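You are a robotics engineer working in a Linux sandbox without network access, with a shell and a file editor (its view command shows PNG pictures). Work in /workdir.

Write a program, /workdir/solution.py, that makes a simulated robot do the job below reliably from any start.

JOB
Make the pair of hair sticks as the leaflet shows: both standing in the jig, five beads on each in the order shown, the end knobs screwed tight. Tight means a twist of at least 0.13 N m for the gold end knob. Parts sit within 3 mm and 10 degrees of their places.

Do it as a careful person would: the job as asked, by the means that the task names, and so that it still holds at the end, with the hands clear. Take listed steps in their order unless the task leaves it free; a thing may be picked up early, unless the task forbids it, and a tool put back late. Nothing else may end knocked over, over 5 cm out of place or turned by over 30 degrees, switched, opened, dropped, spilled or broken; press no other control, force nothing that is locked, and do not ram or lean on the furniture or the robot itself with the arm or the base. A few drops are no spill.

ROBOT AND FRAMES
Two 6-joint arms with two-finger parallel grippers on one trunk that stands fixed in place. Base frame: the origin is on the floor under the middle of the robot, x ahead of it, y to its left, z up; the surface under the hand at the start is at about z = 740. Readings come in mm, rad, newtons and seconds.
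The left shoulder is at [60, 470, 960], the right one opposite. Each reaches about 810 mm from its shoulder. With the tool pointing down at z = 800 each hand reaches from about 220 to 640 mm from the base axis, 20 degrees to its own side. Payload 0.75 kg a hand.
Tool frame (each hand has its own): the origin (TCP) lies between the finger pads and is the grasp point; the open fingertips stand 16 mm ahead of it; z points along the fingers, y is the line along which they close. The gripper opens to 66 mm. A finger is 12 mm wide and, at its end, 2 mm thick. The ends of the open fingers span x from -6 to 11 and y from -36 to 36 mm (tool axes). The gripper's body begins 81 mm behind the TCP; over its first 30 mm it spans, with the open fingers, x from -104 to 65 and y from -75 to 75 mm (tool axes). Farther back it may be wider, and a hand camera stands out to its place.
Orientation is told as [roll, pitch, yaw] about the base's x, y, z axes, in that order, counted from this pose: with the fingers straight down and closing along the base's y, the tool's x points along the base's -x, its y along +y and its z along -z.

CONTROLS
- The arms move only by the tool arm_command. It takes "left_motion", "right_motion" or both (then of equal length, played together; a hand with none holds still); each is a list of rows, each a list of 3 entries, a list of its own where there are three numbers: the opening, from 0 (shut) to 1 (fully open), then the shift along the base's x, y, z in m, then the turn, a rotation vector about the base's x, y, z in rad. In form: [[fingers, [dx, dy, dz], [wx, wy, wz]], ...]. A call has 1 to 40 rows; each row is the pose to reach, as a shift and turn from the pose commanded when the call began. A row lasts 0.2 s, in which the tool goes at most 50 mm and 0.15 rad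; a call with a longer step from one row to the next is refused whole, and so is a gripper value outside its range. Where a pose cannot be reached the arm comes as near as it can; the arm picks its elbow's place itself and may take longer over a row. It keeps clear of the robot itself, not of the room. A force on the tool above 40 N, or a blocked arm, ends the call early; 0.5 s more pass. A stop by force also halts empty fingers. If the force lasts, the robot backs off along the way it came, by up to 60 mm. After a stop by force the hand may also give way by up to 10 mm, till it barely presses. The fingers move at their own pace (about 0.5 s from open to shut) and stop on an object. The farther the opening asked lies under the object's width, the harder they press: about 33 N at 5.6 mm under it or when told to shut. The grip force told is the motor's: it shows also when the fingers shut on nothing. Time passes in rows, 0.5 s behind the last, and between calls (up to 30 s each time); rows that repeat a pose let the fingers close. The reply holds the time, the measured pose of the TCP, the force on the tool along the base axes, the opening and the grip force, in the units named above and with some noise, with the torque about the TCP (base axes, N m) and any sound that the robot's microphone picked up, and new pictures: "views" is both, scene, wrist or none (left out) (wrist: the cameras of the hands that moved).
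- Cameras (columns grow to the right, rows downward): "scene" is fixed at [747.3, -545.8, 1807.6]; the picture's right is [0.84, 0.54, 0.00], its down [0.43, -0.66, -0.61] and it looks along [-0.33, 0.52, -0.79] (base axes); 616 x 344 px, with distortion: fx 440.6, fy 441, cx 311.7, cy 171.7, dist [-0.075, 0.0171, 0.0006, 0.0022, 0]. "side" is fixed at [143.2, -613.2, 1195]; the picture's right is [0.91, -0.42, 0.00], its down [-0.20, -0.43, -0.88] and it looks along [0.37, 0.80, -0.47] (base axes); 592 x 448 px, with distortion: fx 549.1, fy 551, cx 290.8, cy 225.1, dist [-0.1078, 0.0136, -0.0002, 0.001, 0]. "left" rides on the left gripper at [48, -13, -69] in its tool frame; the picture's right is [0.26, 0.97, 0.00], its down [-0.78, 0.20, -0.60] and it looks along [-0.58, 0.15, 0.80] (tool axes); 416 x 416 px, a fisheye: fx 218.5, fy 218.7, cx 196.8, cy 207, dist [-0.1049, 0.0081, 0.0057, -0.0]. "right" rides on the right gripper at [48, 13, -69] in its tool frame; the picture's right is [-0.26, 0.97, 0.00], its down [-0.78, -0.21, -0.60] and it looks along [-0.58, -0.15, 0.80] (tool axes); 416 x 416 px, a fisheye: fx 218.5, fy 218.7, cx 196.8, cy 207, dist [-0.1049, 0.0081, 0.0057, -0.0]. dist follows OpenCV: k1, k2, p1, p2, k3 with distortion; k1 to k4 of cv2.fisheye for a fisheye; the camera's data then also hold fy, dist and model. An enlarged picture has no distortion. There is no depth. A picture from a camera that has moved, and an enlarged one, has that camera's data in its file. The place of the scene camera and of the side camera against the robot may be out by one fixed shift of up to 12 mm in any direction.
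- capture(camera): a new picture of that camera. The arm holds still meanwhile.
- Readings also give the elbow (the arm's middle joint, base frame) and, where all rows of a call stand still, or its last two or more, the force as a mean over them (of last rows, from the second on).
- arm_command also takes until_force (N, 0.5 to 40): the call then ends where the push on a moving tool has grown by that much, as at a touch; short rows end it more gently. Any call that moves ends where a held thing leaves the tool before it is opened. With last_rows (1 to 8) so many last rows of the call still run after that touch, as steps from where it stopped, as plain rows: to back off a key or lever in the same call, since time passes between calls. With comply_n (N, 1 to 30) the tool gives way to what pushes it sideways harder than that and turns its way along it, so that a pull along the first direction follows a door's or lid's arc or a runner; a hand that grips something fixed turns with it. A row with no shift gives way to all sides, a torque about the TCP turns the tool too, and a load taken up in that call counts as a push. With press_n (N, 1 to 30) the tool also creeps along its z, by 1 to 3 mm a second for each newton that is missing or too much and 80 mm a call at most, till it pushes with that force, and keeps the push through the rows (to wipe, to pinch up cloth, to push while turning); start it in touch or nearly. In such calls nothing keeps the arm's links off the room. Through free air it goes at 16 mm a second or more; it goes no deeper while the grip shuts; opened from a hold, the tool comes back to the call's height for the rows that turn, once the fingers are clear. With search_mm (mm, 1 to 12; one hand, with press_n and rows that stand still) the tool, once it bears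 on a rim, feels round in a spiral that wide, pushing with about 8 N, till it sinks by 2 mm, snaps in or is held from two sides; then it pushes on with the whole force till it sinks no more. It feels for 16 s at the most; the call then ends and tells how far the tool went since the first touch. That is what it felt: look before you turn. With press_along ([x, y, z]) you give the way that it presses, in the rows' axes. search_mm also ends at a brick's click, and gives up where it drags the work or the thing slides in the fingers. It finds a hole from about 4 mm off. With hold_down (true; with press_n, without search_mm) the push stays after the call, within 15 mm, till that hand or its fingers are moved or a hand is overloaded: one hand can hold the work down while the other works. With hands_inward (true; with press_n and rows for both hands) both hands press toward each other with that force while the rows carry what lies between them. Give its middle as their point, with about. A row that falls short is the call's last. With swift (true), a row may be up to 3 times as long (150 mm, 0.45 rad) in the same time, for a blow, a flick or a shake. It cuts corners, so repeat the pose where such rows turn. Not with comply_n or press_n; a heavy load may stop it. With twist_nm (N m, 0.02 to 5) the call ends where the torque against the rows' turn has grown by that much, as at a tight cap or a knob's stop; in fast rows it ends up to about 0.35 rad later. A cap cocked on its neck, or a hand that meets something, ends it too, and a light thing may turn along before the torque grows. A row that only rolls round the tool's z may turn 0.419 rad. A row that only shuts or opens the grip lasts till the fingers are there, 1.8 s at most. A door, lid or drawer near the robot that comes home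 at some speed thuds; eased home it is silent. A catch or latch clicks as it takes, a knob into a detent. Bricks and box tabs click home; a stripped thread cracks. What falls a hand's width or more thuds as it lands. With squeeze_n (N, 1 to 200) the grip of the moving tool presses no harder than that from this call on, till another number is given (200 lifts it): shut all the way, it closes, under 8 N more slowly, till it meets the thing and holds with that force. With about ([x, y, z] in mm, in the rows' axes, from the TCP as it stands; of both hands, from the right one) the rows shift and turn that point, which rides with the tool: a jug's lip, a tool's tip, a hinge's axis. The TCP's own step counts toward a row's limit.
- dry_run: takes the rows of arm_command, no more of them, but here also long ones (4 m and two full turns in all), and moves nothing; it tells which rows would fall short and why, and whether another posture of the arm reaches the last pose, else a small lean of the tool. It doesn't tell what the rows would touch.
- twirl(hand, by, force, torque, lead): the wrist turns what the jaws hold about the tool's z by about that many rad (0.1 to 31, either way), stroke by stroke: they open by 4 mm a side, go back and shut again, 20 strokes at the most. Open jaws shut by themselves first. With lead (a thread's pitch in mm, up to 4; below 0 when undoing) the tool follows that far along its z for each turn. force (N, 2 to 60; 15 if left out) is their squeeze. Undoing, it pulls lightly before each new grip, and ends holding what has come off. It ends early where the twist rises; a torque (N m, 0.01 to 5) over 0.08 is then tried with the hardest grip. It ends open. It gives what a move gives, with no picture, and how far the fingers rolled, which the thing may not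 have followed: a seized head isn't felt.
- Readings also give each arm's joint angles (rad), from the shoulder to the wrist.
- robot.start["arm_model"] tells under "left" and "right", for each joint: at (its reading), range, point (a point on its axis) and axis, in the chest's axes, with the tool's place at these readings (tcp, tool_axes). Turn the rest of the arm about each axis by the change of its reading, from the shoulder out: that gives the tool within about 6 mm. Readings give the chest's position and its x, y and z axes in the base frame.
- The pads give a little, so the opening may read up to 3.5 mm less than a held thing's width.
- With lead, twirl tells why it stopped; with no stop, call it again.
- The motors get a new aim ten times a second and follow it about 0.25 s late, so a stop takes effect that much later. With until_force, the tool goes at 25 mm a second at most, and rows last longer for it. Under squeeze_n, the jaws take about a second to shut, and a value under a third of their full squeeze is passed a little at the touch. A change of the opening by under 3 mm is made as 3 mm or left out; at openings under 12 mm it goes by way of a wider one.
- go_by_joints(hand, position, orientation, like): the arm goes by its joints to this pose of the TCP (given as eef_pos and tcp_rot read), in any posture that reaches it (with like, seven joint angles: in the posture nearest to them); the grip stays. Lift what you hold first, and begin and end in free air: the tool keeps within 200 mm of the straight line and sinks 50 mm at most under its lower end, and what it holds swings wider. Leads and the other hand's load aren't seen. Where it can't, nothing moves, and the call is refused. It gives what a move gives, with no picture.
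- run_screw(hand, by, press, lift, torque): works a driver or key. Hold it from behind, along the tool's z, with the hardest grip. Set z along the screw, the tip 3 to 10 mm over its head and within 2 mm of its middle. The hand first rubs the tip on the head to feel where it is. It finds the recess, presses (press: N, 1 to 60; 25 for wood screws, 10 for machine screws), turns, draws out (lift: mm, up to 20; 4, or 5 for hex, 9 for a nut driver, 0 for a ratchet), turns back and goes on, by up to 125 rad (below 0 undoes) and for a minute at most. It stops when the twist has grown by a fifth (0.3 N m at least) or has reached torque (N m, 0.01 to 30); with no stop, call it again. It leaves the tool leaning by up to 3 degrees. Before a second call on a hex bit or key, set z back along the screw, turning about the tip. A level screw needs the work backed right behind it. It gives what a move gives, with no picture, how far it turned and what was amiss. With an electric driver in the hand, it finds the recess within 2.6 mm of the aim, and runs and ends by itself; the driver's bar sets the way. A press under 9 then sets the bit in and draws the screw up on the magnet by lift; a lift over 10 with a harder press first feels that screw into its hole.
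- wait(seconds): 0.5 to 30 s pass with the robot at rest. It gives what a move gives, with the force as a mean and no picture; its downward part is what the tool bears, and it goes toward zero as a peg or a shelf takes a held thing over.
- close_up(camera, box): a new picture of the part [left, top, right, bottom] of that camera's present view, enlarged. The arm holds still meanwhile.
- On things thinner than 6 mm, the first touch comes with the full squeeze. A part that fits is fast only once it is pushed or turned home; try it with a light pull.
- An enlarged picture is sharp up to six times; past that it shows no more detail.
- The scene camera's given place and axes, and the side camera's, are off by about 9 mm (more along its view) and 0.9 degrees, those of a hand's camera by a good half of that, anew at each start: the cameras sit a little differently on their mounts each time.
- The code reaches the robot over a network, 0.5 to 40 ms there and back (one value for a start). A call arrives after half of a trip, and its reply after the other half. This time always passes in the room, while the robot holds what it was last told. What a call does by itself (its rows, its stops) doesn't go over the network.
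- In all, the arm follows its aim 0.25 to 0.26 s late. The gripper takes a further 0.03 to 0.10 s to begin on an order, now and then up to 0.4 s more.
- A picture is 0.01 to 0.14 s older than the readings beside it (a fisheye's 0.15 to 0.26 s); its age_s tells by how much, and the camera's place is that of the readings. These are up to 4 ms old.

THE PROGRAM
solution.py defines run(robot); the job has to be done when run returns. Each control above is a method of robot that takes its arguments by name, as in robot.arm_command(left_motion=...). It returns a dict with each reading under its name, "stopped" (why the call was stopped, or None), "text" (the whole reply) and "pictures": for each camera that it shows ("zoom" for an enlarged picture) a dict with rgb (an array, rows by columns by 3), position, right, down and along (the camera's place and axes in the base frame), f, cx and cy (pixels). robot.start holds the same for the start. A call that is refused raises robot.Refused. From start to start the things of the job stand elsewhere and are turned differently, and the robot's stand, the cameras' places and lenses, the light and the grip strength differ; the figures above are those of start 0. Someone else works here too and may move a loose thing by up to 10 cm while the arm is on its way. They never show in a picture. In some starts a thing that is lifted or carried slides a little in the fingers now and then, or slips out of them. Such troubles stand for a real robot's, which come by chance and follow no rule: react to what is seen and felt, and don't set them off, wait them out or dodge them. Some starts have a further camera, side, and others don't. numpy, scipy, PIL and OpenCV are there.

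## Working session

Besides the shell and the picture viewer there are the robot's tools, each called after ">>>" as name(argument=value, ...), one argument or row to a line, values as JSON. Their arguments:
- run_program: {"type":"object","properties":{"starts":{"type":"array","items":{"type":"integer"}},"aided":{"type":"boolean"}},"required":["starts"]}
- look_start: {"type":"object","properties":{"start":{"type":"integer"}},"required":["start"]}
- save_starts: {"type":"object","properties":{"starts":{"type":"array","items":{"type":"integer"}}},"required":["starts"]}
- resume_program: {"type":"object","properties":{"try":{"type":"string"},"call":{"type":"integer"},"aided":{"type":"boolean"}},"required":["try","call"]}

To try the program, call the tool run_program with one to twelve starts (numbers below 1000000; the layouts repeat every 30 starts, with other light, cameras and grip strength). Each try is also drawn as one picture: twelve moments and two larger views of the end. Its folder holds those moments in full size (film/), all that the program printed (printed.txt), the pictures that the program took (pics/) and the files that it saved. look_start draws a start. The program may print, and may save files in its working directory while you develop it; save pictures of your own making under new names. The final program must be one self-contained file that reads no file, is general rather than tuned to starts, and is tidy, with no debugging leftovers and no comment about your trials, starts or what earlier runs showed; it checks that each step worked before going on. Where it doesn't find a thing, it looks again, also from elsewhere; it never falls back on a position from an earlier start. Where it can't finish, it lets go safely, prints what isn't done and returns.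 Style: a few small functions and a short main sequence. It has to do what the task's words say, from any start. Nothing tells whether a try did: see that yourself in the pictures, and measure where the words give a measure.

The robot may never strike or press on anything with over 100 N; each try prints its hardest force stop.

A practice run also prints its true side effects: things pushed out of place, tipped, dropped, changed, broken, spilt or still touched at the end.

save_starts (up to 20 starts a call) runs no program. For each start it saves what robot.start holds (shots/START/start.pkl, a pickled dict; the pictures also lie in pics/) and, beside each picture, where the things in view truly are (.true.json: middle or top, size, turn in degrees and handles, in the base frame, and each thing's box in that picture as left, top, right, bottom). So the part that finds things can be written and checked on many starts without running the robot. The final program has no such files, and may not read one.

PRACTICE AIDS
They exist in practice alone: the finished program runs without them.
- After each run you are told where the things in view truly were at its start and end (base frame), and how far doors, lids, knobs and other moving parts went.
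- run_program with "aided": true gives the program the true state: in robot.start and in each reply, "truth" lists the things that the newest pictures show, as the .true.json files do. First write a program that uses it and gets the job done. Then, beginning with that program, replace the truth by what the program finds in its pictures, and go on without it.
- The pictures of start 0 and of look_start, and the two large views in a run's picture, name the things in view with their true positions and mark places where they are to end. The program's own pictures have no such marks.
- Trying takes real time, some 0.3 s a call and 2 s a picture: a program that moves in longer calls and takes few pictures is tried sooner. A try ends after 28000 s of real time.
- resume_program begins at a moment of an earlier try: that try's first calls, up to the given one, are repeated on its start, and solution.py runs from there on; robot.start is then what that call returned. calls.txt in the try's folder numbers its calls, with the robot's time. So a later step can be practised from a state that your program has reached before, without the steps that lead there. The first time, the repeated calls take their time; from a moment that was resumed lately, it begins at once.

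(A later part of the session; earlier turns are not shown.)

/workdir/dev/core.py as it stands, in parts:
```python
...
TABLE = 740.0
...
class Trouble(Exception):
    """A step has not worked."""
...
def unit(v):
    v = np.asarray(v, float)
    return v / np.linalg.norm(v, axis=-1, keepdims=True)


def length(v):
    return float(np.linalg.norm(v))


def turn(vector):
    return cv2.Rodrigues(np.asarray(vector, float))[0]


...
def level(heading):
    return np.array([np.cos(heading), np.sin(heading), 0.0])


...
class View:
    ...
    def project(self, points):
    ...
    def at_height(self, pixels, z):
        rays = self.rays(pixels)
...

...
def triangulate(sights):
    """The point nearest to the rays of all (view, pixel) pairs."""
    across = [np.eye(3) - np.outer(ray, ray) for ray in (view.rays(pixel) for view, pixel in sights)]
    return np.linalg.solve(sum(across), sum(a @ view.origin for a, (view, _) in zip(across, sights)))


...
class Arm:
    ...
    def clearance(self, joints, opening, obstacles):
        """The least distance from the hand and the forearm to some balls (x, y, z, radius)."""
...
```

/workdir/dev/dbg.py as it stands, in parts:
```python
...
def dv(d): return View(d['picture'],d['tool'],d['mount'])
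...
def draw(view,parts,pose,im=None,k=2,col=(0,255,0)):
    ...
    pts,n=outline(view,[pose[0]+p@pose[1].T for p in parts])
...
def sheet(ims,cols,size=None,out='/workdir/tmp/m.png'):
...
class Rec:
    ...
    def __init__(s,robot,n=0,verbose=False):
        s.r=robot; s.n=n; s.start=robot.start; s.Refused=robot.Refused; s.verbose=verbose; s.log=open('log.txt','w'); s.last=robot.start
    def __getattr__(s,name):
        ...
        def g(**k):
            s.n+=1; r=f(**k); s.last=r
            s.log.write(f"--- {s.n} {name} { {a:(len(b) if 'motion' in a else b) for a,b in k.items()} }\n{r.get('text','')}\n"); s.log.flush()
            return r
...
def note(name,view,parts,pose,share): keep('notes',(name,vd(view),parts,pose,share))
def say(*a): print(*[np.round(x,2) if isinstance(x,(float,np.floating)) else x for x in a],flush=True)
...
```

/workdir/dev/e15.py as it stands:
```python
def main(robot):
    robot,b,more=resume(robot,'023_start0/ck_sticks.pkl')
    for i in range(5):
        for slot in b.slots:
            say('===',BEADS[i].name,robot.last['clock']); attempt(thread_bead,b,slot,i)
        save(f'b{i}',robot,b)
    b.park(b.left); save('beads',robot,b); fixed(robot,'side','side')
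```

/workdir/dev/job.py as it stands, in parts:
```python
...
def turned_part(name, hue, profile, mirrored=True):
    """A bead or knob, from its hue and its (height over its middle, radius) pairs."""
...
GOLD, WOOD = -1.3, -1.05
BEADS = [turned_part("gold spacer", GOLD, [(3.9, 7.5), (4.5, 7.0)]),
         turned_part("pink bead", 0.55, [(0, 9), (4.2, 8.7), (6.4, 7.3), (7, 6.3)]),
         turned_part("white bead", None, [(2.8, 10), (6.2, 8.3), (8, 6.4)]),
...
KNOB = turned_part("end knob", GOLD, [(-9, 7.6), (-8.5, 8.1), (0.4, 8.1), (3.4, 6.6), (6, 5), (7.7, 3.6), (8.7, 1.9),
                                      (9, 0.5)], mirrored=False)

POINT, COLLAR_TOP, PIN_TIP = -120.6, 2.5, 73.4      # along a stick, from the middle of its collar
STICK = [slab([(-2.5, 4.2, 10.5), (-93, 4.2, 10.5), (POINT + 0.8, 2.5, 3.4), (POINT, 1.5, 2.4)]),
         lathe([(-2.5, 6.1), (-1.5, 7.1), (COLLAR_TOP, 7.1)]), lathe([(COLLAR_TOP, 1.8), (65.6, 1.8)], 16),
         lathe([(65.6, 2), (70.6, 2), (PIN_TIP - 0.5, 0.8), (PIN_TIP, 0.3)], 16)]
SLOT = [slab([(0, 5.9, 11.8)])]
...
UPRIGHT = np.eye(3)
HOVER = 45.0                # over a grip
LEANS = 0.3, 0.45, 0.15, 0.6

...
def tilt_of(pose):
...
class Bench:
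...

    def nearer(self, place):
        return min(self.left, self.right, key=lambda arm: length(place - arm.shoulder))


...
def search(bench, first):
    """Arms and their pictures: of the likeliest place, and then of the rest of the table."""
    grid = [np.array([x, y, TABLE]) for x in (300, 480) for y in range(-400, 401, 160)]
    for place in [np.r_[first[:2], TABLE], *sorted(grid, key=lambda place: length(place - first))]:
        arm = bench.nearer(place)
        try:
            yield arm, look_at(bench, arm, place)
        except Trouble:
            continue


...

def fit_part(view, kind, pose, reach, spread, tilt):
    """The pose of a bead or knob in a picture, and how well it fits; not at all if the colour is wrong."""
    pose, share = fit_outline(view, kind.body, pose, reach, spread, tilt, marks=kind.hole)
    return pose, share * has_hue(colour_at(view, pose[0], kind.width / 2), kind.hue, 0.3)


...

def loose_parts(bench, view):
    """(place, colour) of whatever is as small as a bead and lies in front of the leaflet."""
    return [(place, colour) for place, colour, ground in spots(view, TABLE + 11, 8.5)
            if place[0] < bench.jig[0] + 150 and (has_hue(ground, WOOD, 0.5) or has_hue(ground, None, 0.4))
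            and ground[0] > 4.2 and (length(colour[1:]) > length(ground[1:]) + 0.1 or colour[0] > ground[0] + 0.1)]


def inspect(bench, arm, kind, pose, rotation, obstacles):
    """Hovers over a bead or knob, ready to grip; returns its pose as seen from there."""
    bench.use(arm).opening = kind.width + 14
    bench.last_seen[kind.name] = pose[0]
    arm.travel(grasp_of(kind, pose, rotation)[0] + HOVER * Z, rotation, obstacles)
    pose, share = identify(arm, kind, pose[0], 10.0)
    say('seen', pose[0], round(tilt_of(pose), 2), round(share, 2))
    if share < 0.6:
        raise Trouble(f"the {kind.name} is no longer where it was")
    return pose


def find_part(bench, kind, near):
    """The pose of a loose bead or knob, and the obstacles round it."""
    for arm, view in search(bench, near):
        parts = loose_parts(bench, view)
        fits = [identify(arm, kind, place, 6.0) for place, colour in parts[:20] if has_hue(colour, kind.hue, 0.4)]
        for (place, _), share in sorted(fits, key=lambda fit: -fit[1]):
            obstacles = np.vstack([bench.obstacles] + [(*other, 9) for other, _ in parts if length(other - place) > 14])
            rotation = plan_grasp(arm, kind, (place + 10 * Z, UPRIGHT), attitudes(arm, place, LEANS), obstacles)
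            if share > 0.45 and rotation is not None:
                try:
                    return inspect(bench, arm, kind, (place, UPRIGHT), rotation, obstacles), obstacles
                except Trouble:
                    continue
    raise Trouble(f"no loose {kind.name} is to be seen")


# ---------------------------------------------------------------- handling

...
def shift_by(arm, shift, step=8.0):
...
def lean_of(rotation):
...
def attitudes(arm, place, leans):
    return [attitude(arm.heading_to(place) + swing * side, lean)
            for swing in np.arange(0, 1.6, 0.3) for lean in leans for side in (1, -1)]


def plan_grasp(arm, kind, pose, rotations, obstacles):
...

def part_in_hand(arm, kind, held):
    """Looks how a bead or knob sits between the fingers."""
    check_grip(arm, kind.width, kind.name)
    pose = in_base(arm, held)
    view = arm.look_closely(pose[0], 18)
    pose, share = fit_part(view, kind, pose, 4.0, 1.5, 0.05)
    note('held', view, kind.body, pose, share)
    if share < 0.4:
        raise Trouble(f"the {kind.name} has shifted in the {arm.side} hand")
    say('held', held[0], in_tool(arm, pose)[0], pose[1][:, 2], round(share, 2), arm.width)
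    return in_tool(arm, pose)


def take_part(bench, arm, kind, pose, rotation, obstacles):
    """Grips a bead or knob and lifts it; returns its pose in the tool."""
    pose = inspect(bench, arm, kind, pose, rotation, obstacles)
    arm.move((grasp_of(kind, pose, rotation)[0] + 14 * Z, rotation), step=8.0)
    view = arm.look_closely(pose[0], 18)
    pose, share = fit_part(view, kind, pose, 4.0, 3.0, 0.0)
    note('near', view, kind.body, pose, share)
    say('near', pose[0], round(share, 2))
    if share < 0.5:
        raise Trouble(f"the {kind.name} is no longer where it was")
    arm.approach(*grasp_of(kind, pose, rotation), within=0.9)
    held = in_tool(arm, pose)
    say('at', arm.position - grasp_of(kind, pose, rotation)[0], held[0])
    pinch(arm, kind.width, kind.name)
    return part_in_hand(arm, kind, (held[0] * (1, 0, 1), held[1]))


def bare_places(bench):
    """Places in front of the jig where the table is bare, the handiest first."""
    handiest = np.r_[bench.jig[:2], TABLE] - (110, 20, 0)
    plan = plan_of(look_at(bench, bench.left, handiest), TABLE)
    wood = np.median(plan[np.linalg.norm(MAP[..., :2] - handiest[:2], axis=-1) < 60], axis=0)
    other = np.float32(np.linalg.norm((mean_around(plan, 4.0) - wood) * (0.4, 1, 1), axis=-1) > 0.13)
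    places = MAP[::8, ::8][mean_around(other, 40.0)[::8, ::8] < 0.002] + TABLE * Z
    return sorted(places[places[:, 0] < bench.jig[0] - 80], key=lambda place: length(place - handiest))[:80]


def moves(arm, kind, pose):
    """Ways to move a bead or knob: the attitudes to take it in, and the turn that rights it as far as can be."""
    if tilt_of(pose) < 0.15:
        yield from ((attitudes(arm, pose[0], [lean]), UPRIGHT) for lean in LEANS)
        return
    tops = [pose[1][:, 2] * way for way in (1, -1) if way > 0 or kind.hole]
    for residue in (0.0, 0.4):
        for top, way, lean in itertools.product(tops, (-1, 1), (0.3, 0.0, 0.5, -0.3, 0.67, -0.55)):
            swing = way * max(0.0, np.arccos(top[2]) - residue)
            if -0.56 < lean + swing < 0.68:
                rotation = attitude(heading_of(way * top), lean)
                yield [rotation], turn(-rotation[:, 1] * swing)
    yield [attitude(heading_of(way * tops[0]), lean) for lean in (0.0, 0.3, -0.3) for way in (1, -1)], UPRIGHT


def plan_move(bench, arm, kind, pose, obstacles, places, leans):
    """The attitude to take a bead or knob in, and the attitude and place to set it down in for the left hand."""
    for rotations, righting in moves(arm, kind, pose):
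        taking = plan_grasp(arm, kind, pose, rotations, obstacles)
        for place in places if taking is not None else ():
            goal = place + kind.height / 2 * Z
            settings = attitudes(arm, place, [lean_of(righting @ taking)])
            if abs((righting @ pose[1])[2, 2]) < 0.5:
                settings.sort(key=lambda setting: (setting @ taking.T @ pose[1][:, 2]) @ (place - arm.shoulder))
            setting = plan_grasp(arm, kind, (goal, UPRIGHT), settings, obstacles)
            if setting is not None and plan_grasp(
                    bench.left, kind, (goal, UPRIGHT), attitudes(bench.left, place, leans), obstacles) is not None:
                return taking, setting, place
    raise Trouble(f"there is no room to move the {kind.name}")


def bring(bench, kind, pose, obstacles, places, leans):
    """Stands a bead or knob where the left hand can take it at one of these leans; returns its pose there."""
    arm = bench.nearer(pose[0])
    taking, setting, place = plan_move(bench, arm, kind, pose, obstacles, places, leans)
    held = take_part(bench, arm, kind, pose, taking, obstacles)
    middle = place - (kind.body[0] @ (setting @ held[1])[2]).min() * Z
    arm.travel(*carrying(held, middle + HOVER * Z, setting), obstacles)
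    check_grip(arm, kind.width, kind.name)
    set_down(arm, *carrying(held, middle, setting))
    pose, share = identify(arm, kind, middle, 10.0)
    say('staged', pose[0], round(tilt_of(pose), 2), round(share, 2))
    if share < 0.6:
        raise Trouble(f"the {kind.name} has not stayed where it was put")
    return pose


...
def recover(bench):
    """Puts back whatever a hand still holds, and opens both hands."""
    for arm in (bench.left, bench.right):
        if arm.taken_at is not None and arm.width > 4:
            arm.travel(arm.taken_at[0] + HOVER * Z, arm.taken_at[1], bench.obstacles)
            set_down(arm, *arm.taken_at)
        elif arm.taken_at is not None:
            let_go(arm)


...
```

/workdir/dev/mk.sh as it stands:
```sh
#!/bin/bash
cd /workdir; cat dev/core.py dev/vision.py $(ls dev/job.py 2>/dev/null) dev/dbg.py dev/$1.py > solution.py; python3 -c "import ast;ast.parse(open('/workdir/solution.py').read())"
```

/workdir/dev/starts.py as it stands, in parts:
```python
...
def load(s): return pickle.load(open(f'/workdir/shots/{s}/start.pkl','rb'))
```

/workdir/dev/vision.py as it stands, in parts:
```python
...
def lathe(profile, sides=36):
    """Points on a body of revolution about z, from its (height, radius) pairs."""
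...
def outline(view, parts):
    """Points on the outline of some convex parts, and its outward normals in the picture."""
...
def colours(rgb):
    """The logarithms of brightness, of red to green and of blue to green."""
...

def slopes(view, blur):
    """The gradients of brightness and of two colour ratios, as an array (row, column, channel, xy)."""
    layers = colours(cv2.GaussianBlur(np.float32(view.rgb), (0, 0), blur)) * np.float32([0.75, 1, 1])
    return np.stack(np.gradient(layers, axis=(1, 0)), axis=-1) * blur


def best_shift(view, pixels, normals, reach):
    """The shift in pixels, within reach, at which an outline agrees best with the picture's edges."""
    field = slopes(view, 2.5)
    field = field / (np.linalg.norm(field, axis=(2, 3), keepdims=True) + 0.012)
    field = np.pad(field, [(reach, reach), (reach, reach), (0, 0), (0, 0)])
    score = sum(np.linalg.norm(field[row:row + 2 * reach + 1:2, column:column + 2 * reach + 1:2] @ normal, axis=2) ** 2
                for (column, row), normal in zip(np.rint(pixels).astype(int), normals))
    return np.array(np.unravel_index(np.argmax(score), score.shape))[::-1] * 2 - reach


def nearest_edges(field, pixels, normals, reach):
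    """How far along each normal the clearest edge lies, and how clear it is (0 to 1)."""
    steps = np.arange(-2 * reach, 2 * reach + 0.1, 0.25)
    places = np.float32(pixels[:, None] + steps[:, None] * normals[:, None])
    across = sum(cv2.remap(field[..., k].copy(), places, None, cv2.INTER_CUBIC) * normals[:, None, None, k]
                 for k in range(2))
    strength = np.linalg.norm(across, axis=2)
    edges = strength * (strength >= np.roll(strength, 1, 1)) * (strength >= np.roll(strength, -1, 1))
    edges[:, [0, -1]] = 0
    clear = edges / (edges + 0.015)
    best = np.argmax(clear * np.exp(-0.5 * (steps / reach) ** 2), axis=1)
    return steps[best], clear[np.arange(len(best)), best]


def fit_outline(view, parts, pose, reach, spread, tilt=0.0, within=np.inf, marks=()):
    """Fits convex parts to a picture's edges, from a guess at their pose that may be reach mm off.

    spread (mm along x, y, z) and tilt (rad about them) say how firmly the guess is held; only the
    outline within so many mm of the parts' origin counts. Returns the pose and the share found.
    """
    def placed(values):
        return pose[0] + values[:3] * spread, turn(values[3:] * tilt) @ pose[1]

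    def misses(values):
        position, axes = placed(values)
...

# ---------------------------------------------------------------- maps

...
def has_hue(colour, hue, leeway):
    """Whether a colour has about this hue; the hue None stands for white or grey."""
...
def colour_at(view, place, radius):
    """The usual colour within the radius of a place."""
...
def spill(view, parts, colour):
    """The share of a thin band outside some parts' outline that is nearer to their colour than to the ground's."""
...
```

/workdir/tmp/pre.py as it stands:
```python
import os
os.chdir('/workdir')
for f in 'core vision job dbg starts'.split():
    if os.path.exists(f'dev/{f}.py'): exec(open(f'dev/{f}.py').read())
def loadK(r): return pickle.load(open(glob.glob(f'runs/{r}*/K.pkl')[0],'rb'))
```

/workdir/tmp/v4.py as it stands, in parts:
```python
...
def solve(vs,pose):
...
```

View /workdir/tmp/m.png

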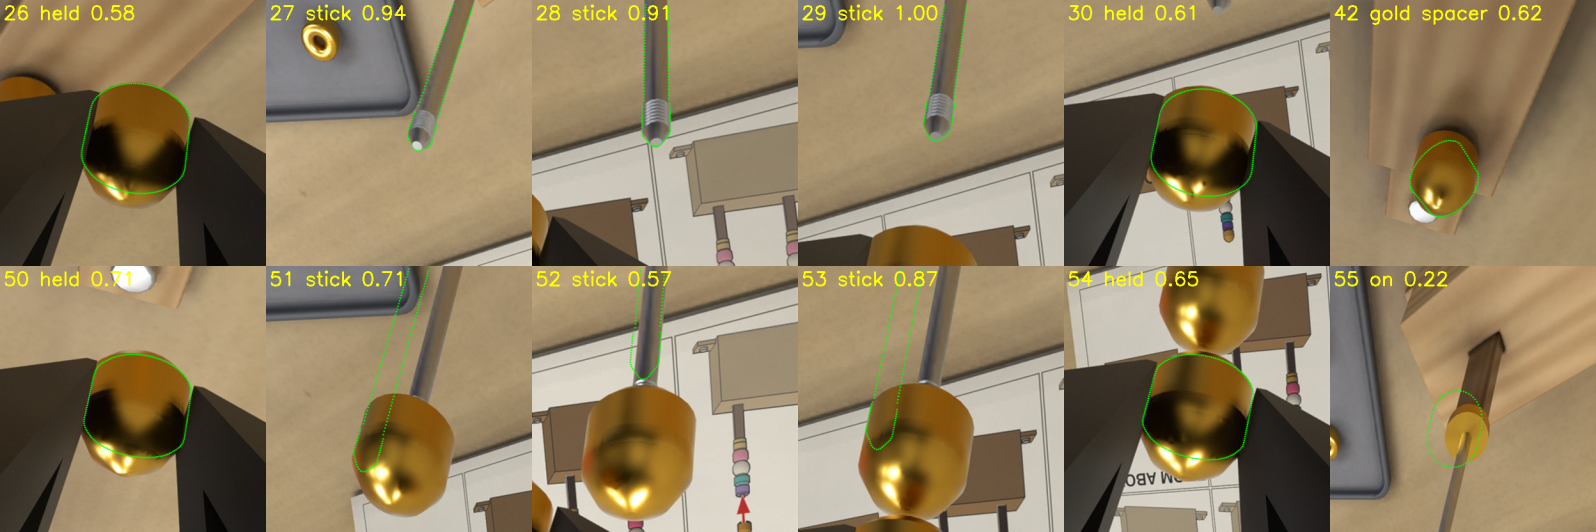

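```bash
cd /workdir && python3 - <<'E'
p='dev/core.py'; s=open(p).read()
s=s.replace('''    return np.linalg.solve(sum(across), sum(a @ view.origin for a, (view, _) in zip(across, sights)))
''','''    point = np.linalg.solve(sum(across), sum(a @ view.origin for a, (view, _) in zip(across, sights)))
    if max(length(a @ unit(point - view.origin)) for a, (view, _) in zip(across, sights)) > 0.012:
        raise Trouble("the pictures do not agree")
    return point
''')
open(p,'w').write(s)
p='dev/job.py'; s=open(p).read()
s=s.replace('''BEADS = [turned_part("gold spacer", GOLD, [(3.9, 7.5), (4.5, 7.0)]),
         turned_part("pink bead", 0.55, [(0, 9), (4.2, 8.7), (6.4, 7.3), (7, 6.3)]),''','''BARREL = [(0, 9), (4.2, 8.7), (6.4, 7.3), (7, 6.3)]
BEADS = [turned_part("gold spacer", GOLD, [(3.9, 7.5), (4.5, 7.0)]),
         turned_part("pink bead", 0.55, BARREL),''')
s=s.replace('''mirrored=False)

''','''mirrored=False)
LOOKALIKES = [[BEADS[0], KNOB, turned_part("orange bead", -0.95, BARREL)], [BEADS[1], BEADS[4]]]

''',1)
s=s.replace("lathe([(65.6, 2), (70.6, 2), (PIN_TIP - 0.5, 0.8), (PIN_TIP, 0.3)], 16)","lathe([(65.6, 2), (70.6, 2), (PIN_TIP - 0.3, 0.8)], 16)")
a=s.index('def fit_part('); b=s.index('def loose_parts')
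s=s[:a]+'''def fit_part(view, kind, pose, reach, spread, tilt=0.0):
    """The pose of a bead or knob in a picture, and how well its outline and colour fit."""
    pose, share = fit_outline(view, kind.body, pose, reach, spread, tilt, marks=kind.hole)
    colour = colour_at(view, pose[0], kind.width / 2)
    share -= spill(view, [pose[0] + kind.body[0] @ pose[1].T], colour)
    return pose, share * has_hue(colour, kind.hue, 0.3)


def fit_loose(view, kind, place, reach, axes):
    """The best fit of a bead or knob that rests on the ground, of those that begin with these axes."""
    fits = []
    for ground, guess in axes:
        middle = view.at_height(view.project(place), ground - (kind.body[0] @ guess[2]).min())
        pose, share = fit_part(view, kind, (middle, guess), reach, np.array([reach, reach, 4.0]), 0.3 * (guess[2, 2] < 1))
        lowest = pose[0][2] + (kind.body[0] @ pose[1][2]).min()
        fits.append((pose, share - max(0.0, abs(lowest - TABLE - 3) - 8) / 20))
    return max(fits, key=lambda fit: fit[1])


def identify(arm, kind, place):
    """The pose of a bead or knob near a place, if nothing else explains a close picture better."""
    view = arm.look_closely(place, 24)
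    kinds = next((group for group in LOOKALIKES if any(other is kind for other in group)), [kind])
    fits = [fit_loose(view, other, place, 10.0, [(TABLE + rise, UPRIGHT) for rise in (-1, 4, 9)]) for other in kinds]
    if 0.2 < max(share for _, share in fits) < 0.82:
        fallen = [(TABLE + 3, turn(level(heading) * tilt)) for tilt in (0.5, np.pi / 2) for heading in np.arange(8) * np.pi / 4]
        place = max(fits, key=lambda fit: fit[1])[0][0]
        others = [fit_loose(view, other, place, 4.0, fallen) for other in kinds]
        fits = [new if new[1] > old[1] + 0.07 and tilt_of(new[0]) > 0.25 else old for old, new in zip(fits, others)]
    (pose, share), best = max(zip(fits, kinds), key=lambda pair: pair[0][1])
    note(best.name, view, best.body, pose, share)
    say('seen', best.name, pose[0], round(tilt_of(pose), 2), [round(s, 2) for _, s in fits])
    if best is not kind or share < 0.65:
        raise Trouble(f"the {kind.name} is not where it was thought to be")
    return pose


'''+s[b:]
s=s.replace('''    pose, share = identify(arm, kind, pose[0], 10.0)
    say('seen', pose[0], round(tilt_of(pose), 2), round(share, 2))
    if share < 0.6:
        raise Trouble(f"the {kind.name} is no longer where it was")
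    return pose
''','''    return identify(arm, kind, pose[0])
''')
s=s.replace('''    pose, share = identify(arm, kind, middle, 10.0)
    say('staged', pose[0], round(tilt_of(pose), 2), round(share, 2))
    if share < 0.6:
        raise Trouble(f"the {kind.name} has not stayed where it was put")
    return pose
''','''    return identify(arm, kind, middle)
''')
a=s.index('def find_part('); b=s.index('# ---------------------------------------------------------------- handling')
s=s[:a]+'''def likely_places(arm, view, kind, parts):
    """Where enlarged pictures show something like a bead or knob of this kind, the likeliest first."""
    fits = []
    for place, colour in parts:
        if has_hue(colour, kind.hue, 0.4) and length(place - view.origin) < 430:
            close = arm.look_closely(place, 20)
            fits.append(fit_loose(close, kind, place, 6.0, [(TABLE + 4, UPRIGHT)]))
            note('far ' + kind.name, close, kind.body, *fits[-1])
    return [pose[0] for pose, share in sorted(fits, key=lambda fit: -fit[1]) if share > 0.3]


def find_part(bench, kind, near):
    """The pose of a loose bead or knob, and the obstacles round it."""
    wrong = []
    for looker, view in search(bench, near):
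        parts = loose_parts(bench, view)
        for place in likely_places(looker, view, kind, parts):
            obstacles = np.vstack([bench.obstacles] + [(*other, 9) for other, _ in parts if length(other - place) > 14])
            try:
                if all(length(place - other) > 12 for other in wrong):
                    arm, rotation = plan_hover(bench, kind, place, obstacles)
                    return inspect(bench, arm, kind, (place, UPRIGHT), rotation, obstacles), obstacles
            except Trouble as trouble:
                say(trouble)
                wrong.append(place)
    raise Trouble(f"no loose {kind.name} is to be seen")


'''+s[b:]
s=s.replace('''def part_in_hand(''','''def plan_hover(bench, kind, place, obstacles):
    for arm in bench.arms_for(place):
        rotation = plan_grasp(arm, kind, (place + 8 * Z, UPRIGHT), attitudes(arm, place, LEANS), obstacles)
        if rotation is not None:
            return arm, rotation
    raise Trouble(f"there is no room over the {kind.name}")


def part_in_hand(''')
s=s.replace('''    def nearer(self, place):
        return min(self.left, self.right, key=lambda arm: length(place - arm.shoulder))''','''    def arms_for(self, place):
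        """Both arms, the nearer first."""
        return sorted((self.left, self.right), key=lambda arm: length(place - arm.shoulder))''')
s=s.replace("        arm = bench.nearer(place)\n","        arm = bench.arms_for(place)[0]\n")
s=s.replace("LEANS = 0.3, 0.45, 0.15, 0.6","LEANS = 0.3, 0.45, 0.15, 0.6, 0.75")
s=s.replace("for swing in np.arange(0, 1.6, 0.3) for lean in leans for side in (1, -1)]","for swing in np.arange(0, 2.8, 0.3) for lean in leans for side in (1, -1)]")
s=s.replace("(0.3, 0.0, 0.5, -0.3, 0.67, -0.55)","(0.3, 0.0, 0.5, -0.3, 0.75, -0.6)").replace("if -0.56 < lean + swing < 0.68:","if -0.62 < lean + swing < 0.76:").replace("for residue in (0.0, 0.4):","for residue in (0.0, 0.3):")
a=s.index('def plan_move('); b=s.index('    held = take_part(bench, arm, kind, pose, taking')
s=s[:a]+'''def plan_move(bench, kind, pose, obstacles, places, leans):
    """An arm, its attitude for taking a bead or knob, and where and how it sets it down for the left hand."""
    for arm in bench.arms_for(pose[0]):
        for rotations, righting in moves(arm, kind, pose):
            taking = plan_grasp(arm, kind, pose, rotations, obstacles)
            for place in places if taking is not None else ():
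                goal = place + kind.height / 2 * Z, UPRIGHT
                settings = attitudes(arm, place, [lean_of(righting @ taking)])
                if abs((righting @ pose[1])[2, 2]) < 0.5:
                    settings.sort(key=lambda setting: (setting @ taking.T @ pose[1][:, 2]) @ (place - arm.shoulder))
                setting = plan_grasp(arm, kind, goal, settings, obstacles)
                if setting is not None and plan_grasp(
                        bench.left, kind, goal, attitudes(bench.left, place, leans), obstacles) is not None:
                    return arm, taking, setting, place
    raise Trouble(f"there is no room to move the {kind.name}")


def bring(bench, kind, pose, obstacles, places, leans):
    """Stands a bead or knob where the left hand can take it at one of these leans; returns its pose there."""
    arm, taking, setting, place = plan_move(bench, kind, pose, obstacles, places, leans)
'''+s[b:]
s=s.replace("pose, share = fit_part(view, kind, pose, 4.0, 3.0, 0.0)","pose, share = fit_part(view, kind, pose, 4.0, 3.0)")
s=s.replace("- (110, 20, 0)","- (120, 20, 0)")
s=s.replace('''    for arm in (bench.left, bench.right):
        if arm.taken_at is not None and arm.width > 4:''','''    for arm in (bench.left, bench.right):
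        if arm.clearance(arm.joints + arm.offsets, arm.width, bench.obstacles) < 0:
            shift_by(arm, 50 * Z)
        if arm.taken_at is not None and arm.width > 4:''')
open(p,'w').write(s)
p='dev/dbg.py'; s=open(p).read()
s=s.replace("s.n+=1; r=f(**k); s.last=r","s.n+=1; r=f(**k); s.last=r; s.t=r.get('clock',s.t)").replace("s.r=robot; s.n=n;","s.r=robot; s.n=n; s.t=0;")
open(p,'w').write(s)
E
sed -i "s/robot.last\['clock'\]/robot.t/" dev/e15.py; dev/mk.sh e15
cat > tmp/t7.py <<'E'
exec(open('/workdir/tmp/pre.py').read())
class FA:
    def __init__(s,v): s.v=v
    def look_closely(s,p,r): return s.v
def tr(v,k,z):
    g=v.at_height(np.array(v.rgb.shape[1::-1])/2,z); t=time.time()
    try: p=identify(FA(v),k,g); print('    ok',p[1][:,2],round(time.time()-t,1))
    except Trouble: print('    no',round(time.time()-t,1))
for s in (0,4,13):
    KK=pickle.load(open(f'runs/015_start{s}/K.pkl','rb'))
    for t,w,z in KK['bead']:
        k=([k for k in BEADS if k.name.split()[0] in t['name']]+[BEADS[0]])[0]
        if s==4 or 'teal' in t['name'] or 'orange' in t['name']: tr(dv(z),k,751)
    for t,w,z in KK['knob']: tr(dv(z),KNOB,t[2])
N=loadK('025')['notes']
for i in (42,47): tr(dv(N[i][1]),KNOB,757)
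E
python3 tmp/t7.py
```

```text
seen teal bead [ 434.07 -107.3   753.04] 0.0 [np.float64(0.83)]
    ok [0. 0. 1.] 0.4
seen orange bead [454.65 -66.25 755.23] 0.0 [np.float64(-0.0), np.float64(0.0), np.float64(0.91)]
    no 1.2
seen end knob [541.38 310.4  755.33] 0.0 [np.float64(0.12), np.float64(0.97), np.float64(0.39)]
    ok [0. 0. 1.] 1.0
seen end knob [538.23 264.36 755.1 ] 0.0 [np.float64(0.62), np.float64(0.97), np.float64(0.4)]
    ok [0. 0. 1.] 0.9
seen gold spacer [ 409.75 -151.82  748.96] 0.0 [np.float64(0.91), np.float64(0.33), np.float64(0.0)]
    ok [0. 0. 1.] 1.0
seen pink bead [335.78 -77.16 753.62] 0.0 [np.float64(0.98), np.float64(-0.0)]
    ok [0. 0. 1.] 0.8
seen white bead [ 468.68 -184.9   752.61] 0.0 [0.82]
    ok [0. 0. 1.] 0.4
seen teal bead [ 397.52 -108.08  751.13] 0.0 [np.float64(0.85)]
    ok [0. 0. 1.] 0.4
seen purple bead [ 370.82 -210.3   751.17] 0.0 [np.float64(0.0), np.float64(0.96)]
    ok [0. 0. 1.] 0.7
seen orange bead [384.74 -64.37 752.95] 0.0 [np.float64(0.26), np.float64(0.59), np.float64(0.92)]
    no 1.2
seen orange bead [554.53 375.9  751.22] 0.41 [np.float64(0.59), np.float64(0.56), np.float64(0.68)]
    no 5.3
seen orange bead [555.09 327.15 751.  ] 0.45 [np.float64(0.54), np.float64(0.33), np.float64(0.68)]
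    no 4.8
seen teal bead [ 400.87 -179.12  752.81] 1.6 [np.float64(0.69)]
    ok [ 0.82  0.57 -0.03] 1.8
seen orange bead [ 391.52 -134.36  756.93] 0.0 [np.float64(-0.0), np.float64(0.0), np.float64(0.55)]
    no 5.2
seen end knob [454.49 376.11 747.23] 1.36 [np.float64(0.61), np.float64(0.86), np.float64(0.0)]
    ok [-0.68 -0.71  0.21] 5.5
seen end knob [502.77 277.63 755.95] 0.0 [np.float64(0.61), np.float64(0.96), np.float64(0.0)]
    ok [0. 0. 1.] 1.0
seen end knob [544.84 254.09 755.15] 0.0 [np.float64(0.48), np.float64(0.91), np.float64(0.54)]
    ok [0. 0. 1.] 1.1
seen end knob [546.83 254.2  754.83] 0.0 [np.float64(0.48), np.float64(0.92), np.float64(0.55)]
    ok [0. 0. 1.] 1.0
```

```bash
cd /workdir && cat > tmp/t8.py <<'E'
exec(open('/workdir/tmp/pre.py').read())
ims=[]
def tr(v,k,z):
    g=v.at_height(np.array(v.rgb.shape[1::-1])/2,z)
    for rise in (-1,4,9):
        p,sh=fit_loose(v,k,g,10.,[(TABLE+rise,UPRIGHT)]); im=draw(v,k.body,p,k=1); cv2.putText(im,f'{sh:.2f} {p[0][2]-k.height/2:.1f}',(5,30),0,1,(255,255,0),2); ims.append(im)
KK=pickle.load(open(f'runs/015_start4/K.pkl','rb'))
for t,w,z in KK['knob']: tr(dv(z),KNOB,t[2])
KK=pickle.load(open(f'runs/015_start13/K.pkl','rb'))
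for t,w,z in KK['bead']:
    if 'teal' in t['name']: tr(dv(z),BEADS[3],751)
t,w,z=KK['knob'][0]; tr(dv(z),KNOB,748)
sheet(ims,6,266)
E
python3 tmp/t8.py
```

```text
(no output)
```

View /workdir/tmp/m.png

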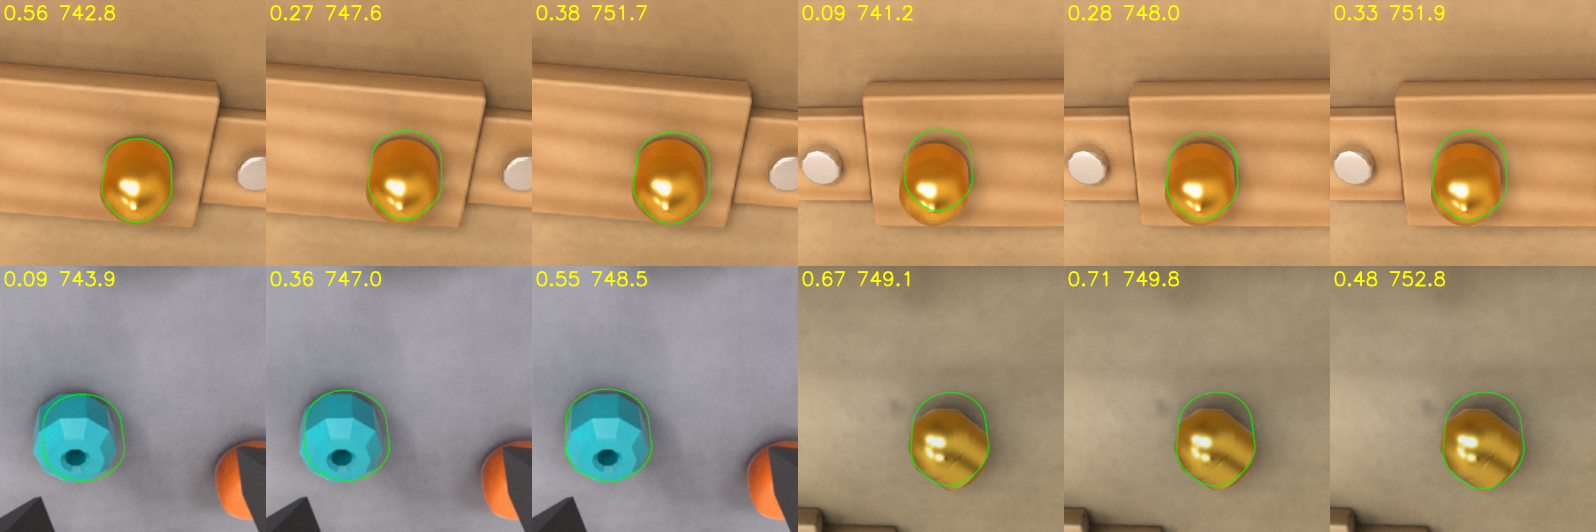

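```bash
cd /workdir && python3 - <<'E'
p='dev/vision.py'; s=open(p).read()
a=s.index('def slopes('); b=s.index('# ---------------------------------------------------------------- maps')
s=s[:a]+'''def slopes(view, blur):
    """The gradients of a picture's colours, as an array (row, column, channel, xy)."""
    layers = colours(cv2.GaussianBlur(np.float32(view.rgb), (0, 0), blur))
    return np.stack(np.gradient(layers, axis=(1, 0)), axis=-1) * blur


def edge_strength(across, tint):
    """How much the colour changes outwards: in any way, or by losing the given tint."""
    return np.linalg.norm(across * (0.75, 1, 1), axis=-1) if tint is None else np.maximum(0, -across @ tint)


def best_shift(view, pixels, normals, reach, tint):
    """The shift in pixels, within reach, at which an outline agrees best with the picture's edges."""
    field = slopes(view, 3.0)
    field = field / (np.linalg.norm(field, axis=(2, 3), keepdims=True) + (0.012 if tint is None else 0.08))
    field = np.pad(field, [(reach, reach), (reach, reach), (0, 0), (0, 0)])
    score = sum(edge_strength(field[row:row + 2 * reach + 1:2, column:column + 2 * reach + 1:2] @ normal, tint)
                ** (2 if tint is None else 1) for (column, row), normal in zip(np.rint(pixels).astype(int), normals))
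    return np.array(np.unravel_index(np.argmax(score), score.shape))[::-1] * 2 - reach


def nearest_edges(field, pixels, normals, reach, tint):
    """How far along each normal the clearest edge lies, and how clear it is (0 to 1)."""
    steps = np.arange(-2 * reach, 2 * reach + 0.1, 0.25)
    places = np.float32(pixels[:, None] + steps[:, None] * normals[:, None])
    strength = edge_strength(sum(cv2.remap(field[..., k].copy(), places, None, cv2.INTER_CUBIC)
                                 * normals[:, None, None, k] for k in range(2)), tint)
    edges = strength * (strength >= np.roll(strength, 1, 1)) * (strength >= np.roll(strength, -1, 1))
    edges[:, [0, -1]] = 0
    clear = edges / (edges + 0.02)
    best = np.argmax(clear * np.exp(-0.5 * (steps / reach) ** 2), axis=1)
    return np.column_stack([steps[best], clear[np.arange(len(best)), best]])


def fit_outline(view, parts, pose, reach, spread, tilt=0.0, within=np.inf, tint=None, marks=()):
    """Fits convex parts to a picture's edges, from a guess at their pose that may be reach mm off.

    spread (mm along x, y, z) and tilt (rad about them) say how firmly the guess is held; only the
    outline within so many mm of the parts' origin counts. Returns the pose and the share found.
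    """
    def placed(values):
        return pose[0] + values[:3] * spread, turn(values[3:] * tilt) @ pose[1]

    def rim(group):
        position, axes = placed(values)
        points, normals = outline(view, [position + part @ axes.T for part in group])
        near = np.linalg.norm(points - position, axis=1) < within
        return (points[near] - position) @ axes, view.project(points[near]), normals[near]

    def misses(values):
        position, axes = placed(values)
        return np.sum((view.project(position + own @ axes.T) - pixels) * normals, axis=1) - gaps

    def misfit(values, soft):
        return np.r_[clear * soft * np.arctan(misses(values) / soft) / 3, values]

    values, field, scale = np.zeros(6), slopes(view, 1.2), view.scale(pose[0])
    for search in (None, max(5.0, 0.8 * scale), max(3.0, 0.4 * scale), 3.0, 2.0):
        rims = [(rim(group), shade) for group, shade in [(parts, tint), *(([mark], None) for mark in marks if search)]]
        if min(len(own) for (own, _, _), _ in rims) < 4:
            return pose, 0.0
        own, pixels, normals = map(np.vstack, zip(*(points for points, _ in rims)))
        if search:
            gaps, clear = np.vstack([nearest_edges(field, *points[1:], search, shade) for points, shade in rims]).T
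        else:
            gaps, clear = normals @ best_shift(view, pixels, normals, int(reach * scale), tint), 1.0
        values = least_squares(misfit, values, args=((search or 100.0) / 2,)).x
    return placed(values), float(np.mean((abs(misses(values)) < 1 + 0.1 * scale) & (clear > 0.25)))


'''+s[b:]
s+='''

def tint_of(hue):
    """Weights on the colours that set a thing of this hue off from grey, from wood and from shadows."""
    return np.array([1.0, -0.5, 0.9]) if hue is None else np.r_[0.1, level(hue)[:2]]
'''
open(p,'w').write(s)
p='dev/job.py'; s=open(p).read()
s=s.replace("fit_outline(view, kind.body, pose, reach, spread, tilt, marks=kind.hole)","fit_outline(view, kind.body, pose, reach, spread, tilt, tint=tint_of(kind.hue), marks=kind.hole)")
s=s.replace("[round(s, 2) for _, s in fits]","np.array([s for _, s in fits])")
open(p,'w').write(s)
E
python3 tmp/t8.py; sed -i "s/if s==4 or 'teal' in t\['name'\] or 'orange' in t\['name'\]: tr/if 1: tr/; s/print('    ok',p\[1\]\[:,2\],round(time.time()-t,1))/pass/; s/print('    no',round(time.time()-t,1))/print('  no')/" tmp/t7.py; python3 tmp/t7.py
```

```text
seen gold spacer [ 413.58 -147.6   749.75] 0.0 [0.87 0.59 0.  ]
seen pink bead [408.8  -43.59 754.8 ] 0.0 [ 0.95 -0.  ]
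seen white bead [ 435.7 -213.1  752.1] 0.0 [0.92]
seen teal bead [ 433.97 -107.37  753.15] 0.0 [0.85]
seen purple bead [ 345.81 -166.51  751.72] 0.0 [0.   0.95]
seen orange bead [454.59 -66.28 755.33] 0.0 [-0.   -0.    0.88]
  no
seen end knob [541.74 310.24 754.6 ] 0.0 [0.62 0.97 0.  ]
seen end knob [538.42 264.25 754.66] 0.0 [0.6  0.96 0.  ]
seen gold spacer [ 409.78 -151.81  748.98] 0.0 [0.83 0.57 0.  ]
seen pink bead [335.73 -77.19 753.69] 0.0 [ 0.93 -0.  ]
seen white bead [ 468.73 -184.89  752.55] 0.0 [0.84]
seen teal bead [ 397.33 -108.2   751.43] 0.0 [0.87]
seen purple bead [ 370.82 -210.3   751.18] 0.0 [0.   0.93]
seen orange bead [384.82 -64.28 752.9 ] 0.0 [0.34 0.56 0.84]
  no
seen end knob [554.36 375.65 754.67] 0.0 [0.57 0.97 0.71]
seen end knob [554.76 326.96 754.73] 0.0 [0.58 0.98 0.69]
seen gold spacer [ 408.82 -223.57  749.  ] 0.0 [0.86 0.18 0.  ]
seen pink bead [ 343.84 -140.63  754.29] 0.0 [ 0.91 -0.  ]
seen white bead [ 464.38 -262.99  751.27] 0.0 [0.92]
seen teal bead [ 402.11 -178.4   751.24] 0.0 [0.85]
seen purple bead [ 363.88 -276.87  750.83] 0.0 [0.   0.94]
seen orange bead [ 394.26 -133.15  754.05] 0.0 [-0.    0.    0.91]
  no
seen end knob [454.87 376.14 746.58] 1.36 [0.62 0.78 0.  ]
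seen end knob [502.95 277.61 755.63] 0.0 [0.61 0.97 0.  ]
seen end knob [544.87 253.64 754.56] 0.0 [0.45 0.89 0.64]
seen end knob [547.01 253.93 754.37] 0.0 [0.45 0.9  0.61]
```

```bash
cd /workdir && python3 - <<'E'
p='dev/job.py'; s=open(p).read()
s=s.replace('''        pose, share = fit_part(view, kind, (middle, guess), reach, np.array([reach, reach, 4.0]), 0.3 * (guess[2, 2] < 1))
''','''        tilt = np.array([guess[2, 2], guess[2, 2], 1]) * length(guess[2, :2]) / 2
        pose, share = fit_part(view, kind, (middle, guess), reach, np.array([reach, reach, 4.0]), tilt)
''').replace("for rise in (-1, 4, 9)]","for rise in (1, 7)]")
open(p,'w').write(s)
E
python3 tmp/t7.py | tail -5; dev/mk.sh e15
```

```text
  no
seen end knob [453.46 379.06 753.37] 0.4 [0.58 0.74 0.  ]
seen end knob [502.89 277.61 755.73] 0.0 [0.6  0.97 0.  ]
seen end knob [544.87 253.73 754.68] 0.0 [0.44 0.89 0.65]
seen end knob [546.92 254.04 754.55] 0.0 [0.43 0.92 0.53]
```

>>> resume_program(
  try="023_start0",
  call=168,
)

```text
start 0: the program crashed; ended at 1033 s after 359 calls; force stops 0; side effects: none; picture: runs/027_start0/film.png
truly, at the start (base frame, mm): brown hair stick middle [388.0, 302.0, 764.0], turned 0.0 degrees; gold spacer bead middle [402.0, -141.0, 748.0], turned -116.0 degrees; pink barrel bead middle [398.0, -37.0, 751.0], turned -116.0 degrees; white pearl bead middle [426.0, -205.0, 752.0], turned -116.0 degrees; teal faceted bead middle [422.0, -100.0, 751.0], turned -116.0 degrees; purple drum bead middle [337.0, -160.0, 749.0], turned -116.0 degrees; brown hair stick middle [436.0, 302.0, 764.0], turned 0.0 degrees; gold spacer bead middle [488.0, -81.0, 748.0], turned -116.0 degrees; pink barrel bead middle [382.0, -182.0, 751.0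], turned -116.0 degrees; white pearl bead middle [378.0, -78.0, 752.0], turned -116.0 degrees; teal faceted bead middle [357.0, -119.0, 751.0], turned -116.0 degrees; purple drum bead middle [467.0, -122.0, 749.0], turned -116.0 degrees; gold end knob middle [539.0, 323.0, 757.0], turned -91.0 degrees; gold end knob middle [537.0, 277.0, 757.0], turned -90.0 degrees; orange barrel bead middle [443.0, -59.0, 751.0], turned -116.0 degrees; bead tray middle [412.0, -121.0, 744.0], turned -116.0 degrees
truly, at the end (base frame, mm): brown hair stick middle [472.0, 41.0, 841.0], turned 90.0 degrees; gold spacer bead middle [472.0, 41.0, 872.0], turned -104.0 degrees; pink barrel bead middle [472.0, 41.0, 883.0], turned -105.0 degrees; white pearl bead middle [426.0, -204.0, 752.0], turned -114.0 degrees; teal faceted bead middle [434.0, -145.0, 751.0], turned -117.0 degrees; purple drum bead middle [339.0, -163.0, 749.0], turned -116.0 degrees; brown hair stick middle [472.0, 120.0, 841.0], turned 90.0 degrees; gold spacer bead middle [472.0, 120.0, 871.0], turned -116.0 degrees; pink barrel bead middle [471.0, 120.0, 883.0], turned -49.0 degrees; white pearl bead middle [383.0, -80.0, 752.0], turned -117.0 degrees; teal faceted bead middle [359.0, -121.0, 751.0], turned -116.0 degrees; purple drum bead middle [469.0, -124.0, 749.0], turned -116.0 degrees; gold end knob middle [539.0, 323.0, 757.0], turned -91.0 degrees; gold end knob middle [537.0, 277.0, 757.0], turned -90.0 degrees; green faceted bead middle [449.0, -166.0, 751.0], turned -116.0 degrees; bead tray middle [414.0, -123.0, 744.0], turned -116.0 degrees
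93]
near [ 419.44 -217.01  748.42] 0.87
at [0.12 0.84 0.82] [ 1.99 -0.69 11.6 ]
the white bead has shifted in the right hand
put [3.08 1.24 0.09] [-1.5 -1.6  2.2]
seen white bead [376.53 -88.89 748.2 ] 0.0 [0.94]
seen white bead [375.25 -90.89 747.4 ] 0.0 [0.94]
near [375.27 -90.73 747.61] 0.51
at [ 0.33 -0.75  1.7 ] [ 3.27  0.09 12.33]
the white bead has shifted in the left hand
put [ 0.41 -1.15 -0.33] [-3.8  6.3  0.9]
seen white bead [ 418.2  -216.31  747.74] 0.0 [0.94]
seen white bead [ 418.35 -216.29  747.68] 0.0 [0.95]
near [ 418.51 -216.42  748.16] 0.83
at [-0.46  0.11  1.15] [ 1.25 -0.35 12.19]
the white bead has shifted in the right hand
put [1.85 1.5  0.03] [-1.  -0.9  1.7]
seen white bead [377.66 -87.59 748.38] 0.0 [0.96]
seen white bead [376.54 -89.71 747.38] 0.0 [0.92]
near [376.51 -89.83 747.96] 0.58
at [ 0.2  -0.16  1.4 ] [ 2.58 -0.1  12.32]
the white bead has shifted in the left hand
put [ 0.45 -1.81 -0.14] [-2.3  5.8  0.6]
seen white bead [ 418.73 -215.93  748.1 ] 0.0 [0.92]
seen white bead [ 418.6  -216.31  747.9 ] 0.0 [0.94]
near [ 418.67 -215.98  748.38] 0.88
at [0.15 0.89 0.74] [ 2.05 -0.66 11.51]
the white bead has shifted in the right hand
put [1.68 2.07 0.1 ] [-0.3  0.   4. ]
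Traceback (most recent call last):
  File "solution.py", line 1293, in run
    try: main(robot)
         ~~~~^^^^^^^
  File "solution.py", line 1323, in main
    say('===',BEADS[i].name,robot.t); attempt(thread_bead,b,slot,i)
                                      ~~~~~~~^^^^^^^^^^^^^^^^^^^^^^
  File "solution.py", line 1243, in attempt
    return step(bench, *details)
  File "solution.py", line 1211, in thread_bead
    held = fetch(bench, kind, bench.last_seen.get(kind.name, bench.jig - (40, 240, 0)), leans_over(arm, slot + (SEATED + PIN_TIP) * Z))
  File "solution.py", line 1183, in fetch
    pose = bring(bench, kind, pose, obstacles, places, leans)
  File "solution.py", line 1167, in bring
    held = take_part(bench, arm, kind, pose, taking, obstacles)
  File "solution.py", line 1119, in take_part
    return part_in_hand(arm, kind, (held[0] * (1, 0, 1), held[1]))
  File "solution.py", line 1100, in part_in_hand
    raise Trouble(f"the {kind.name} has shifted in the {arm.side} hand")
<run_path>.Trouble: the white bead has shifted in the right hand
```

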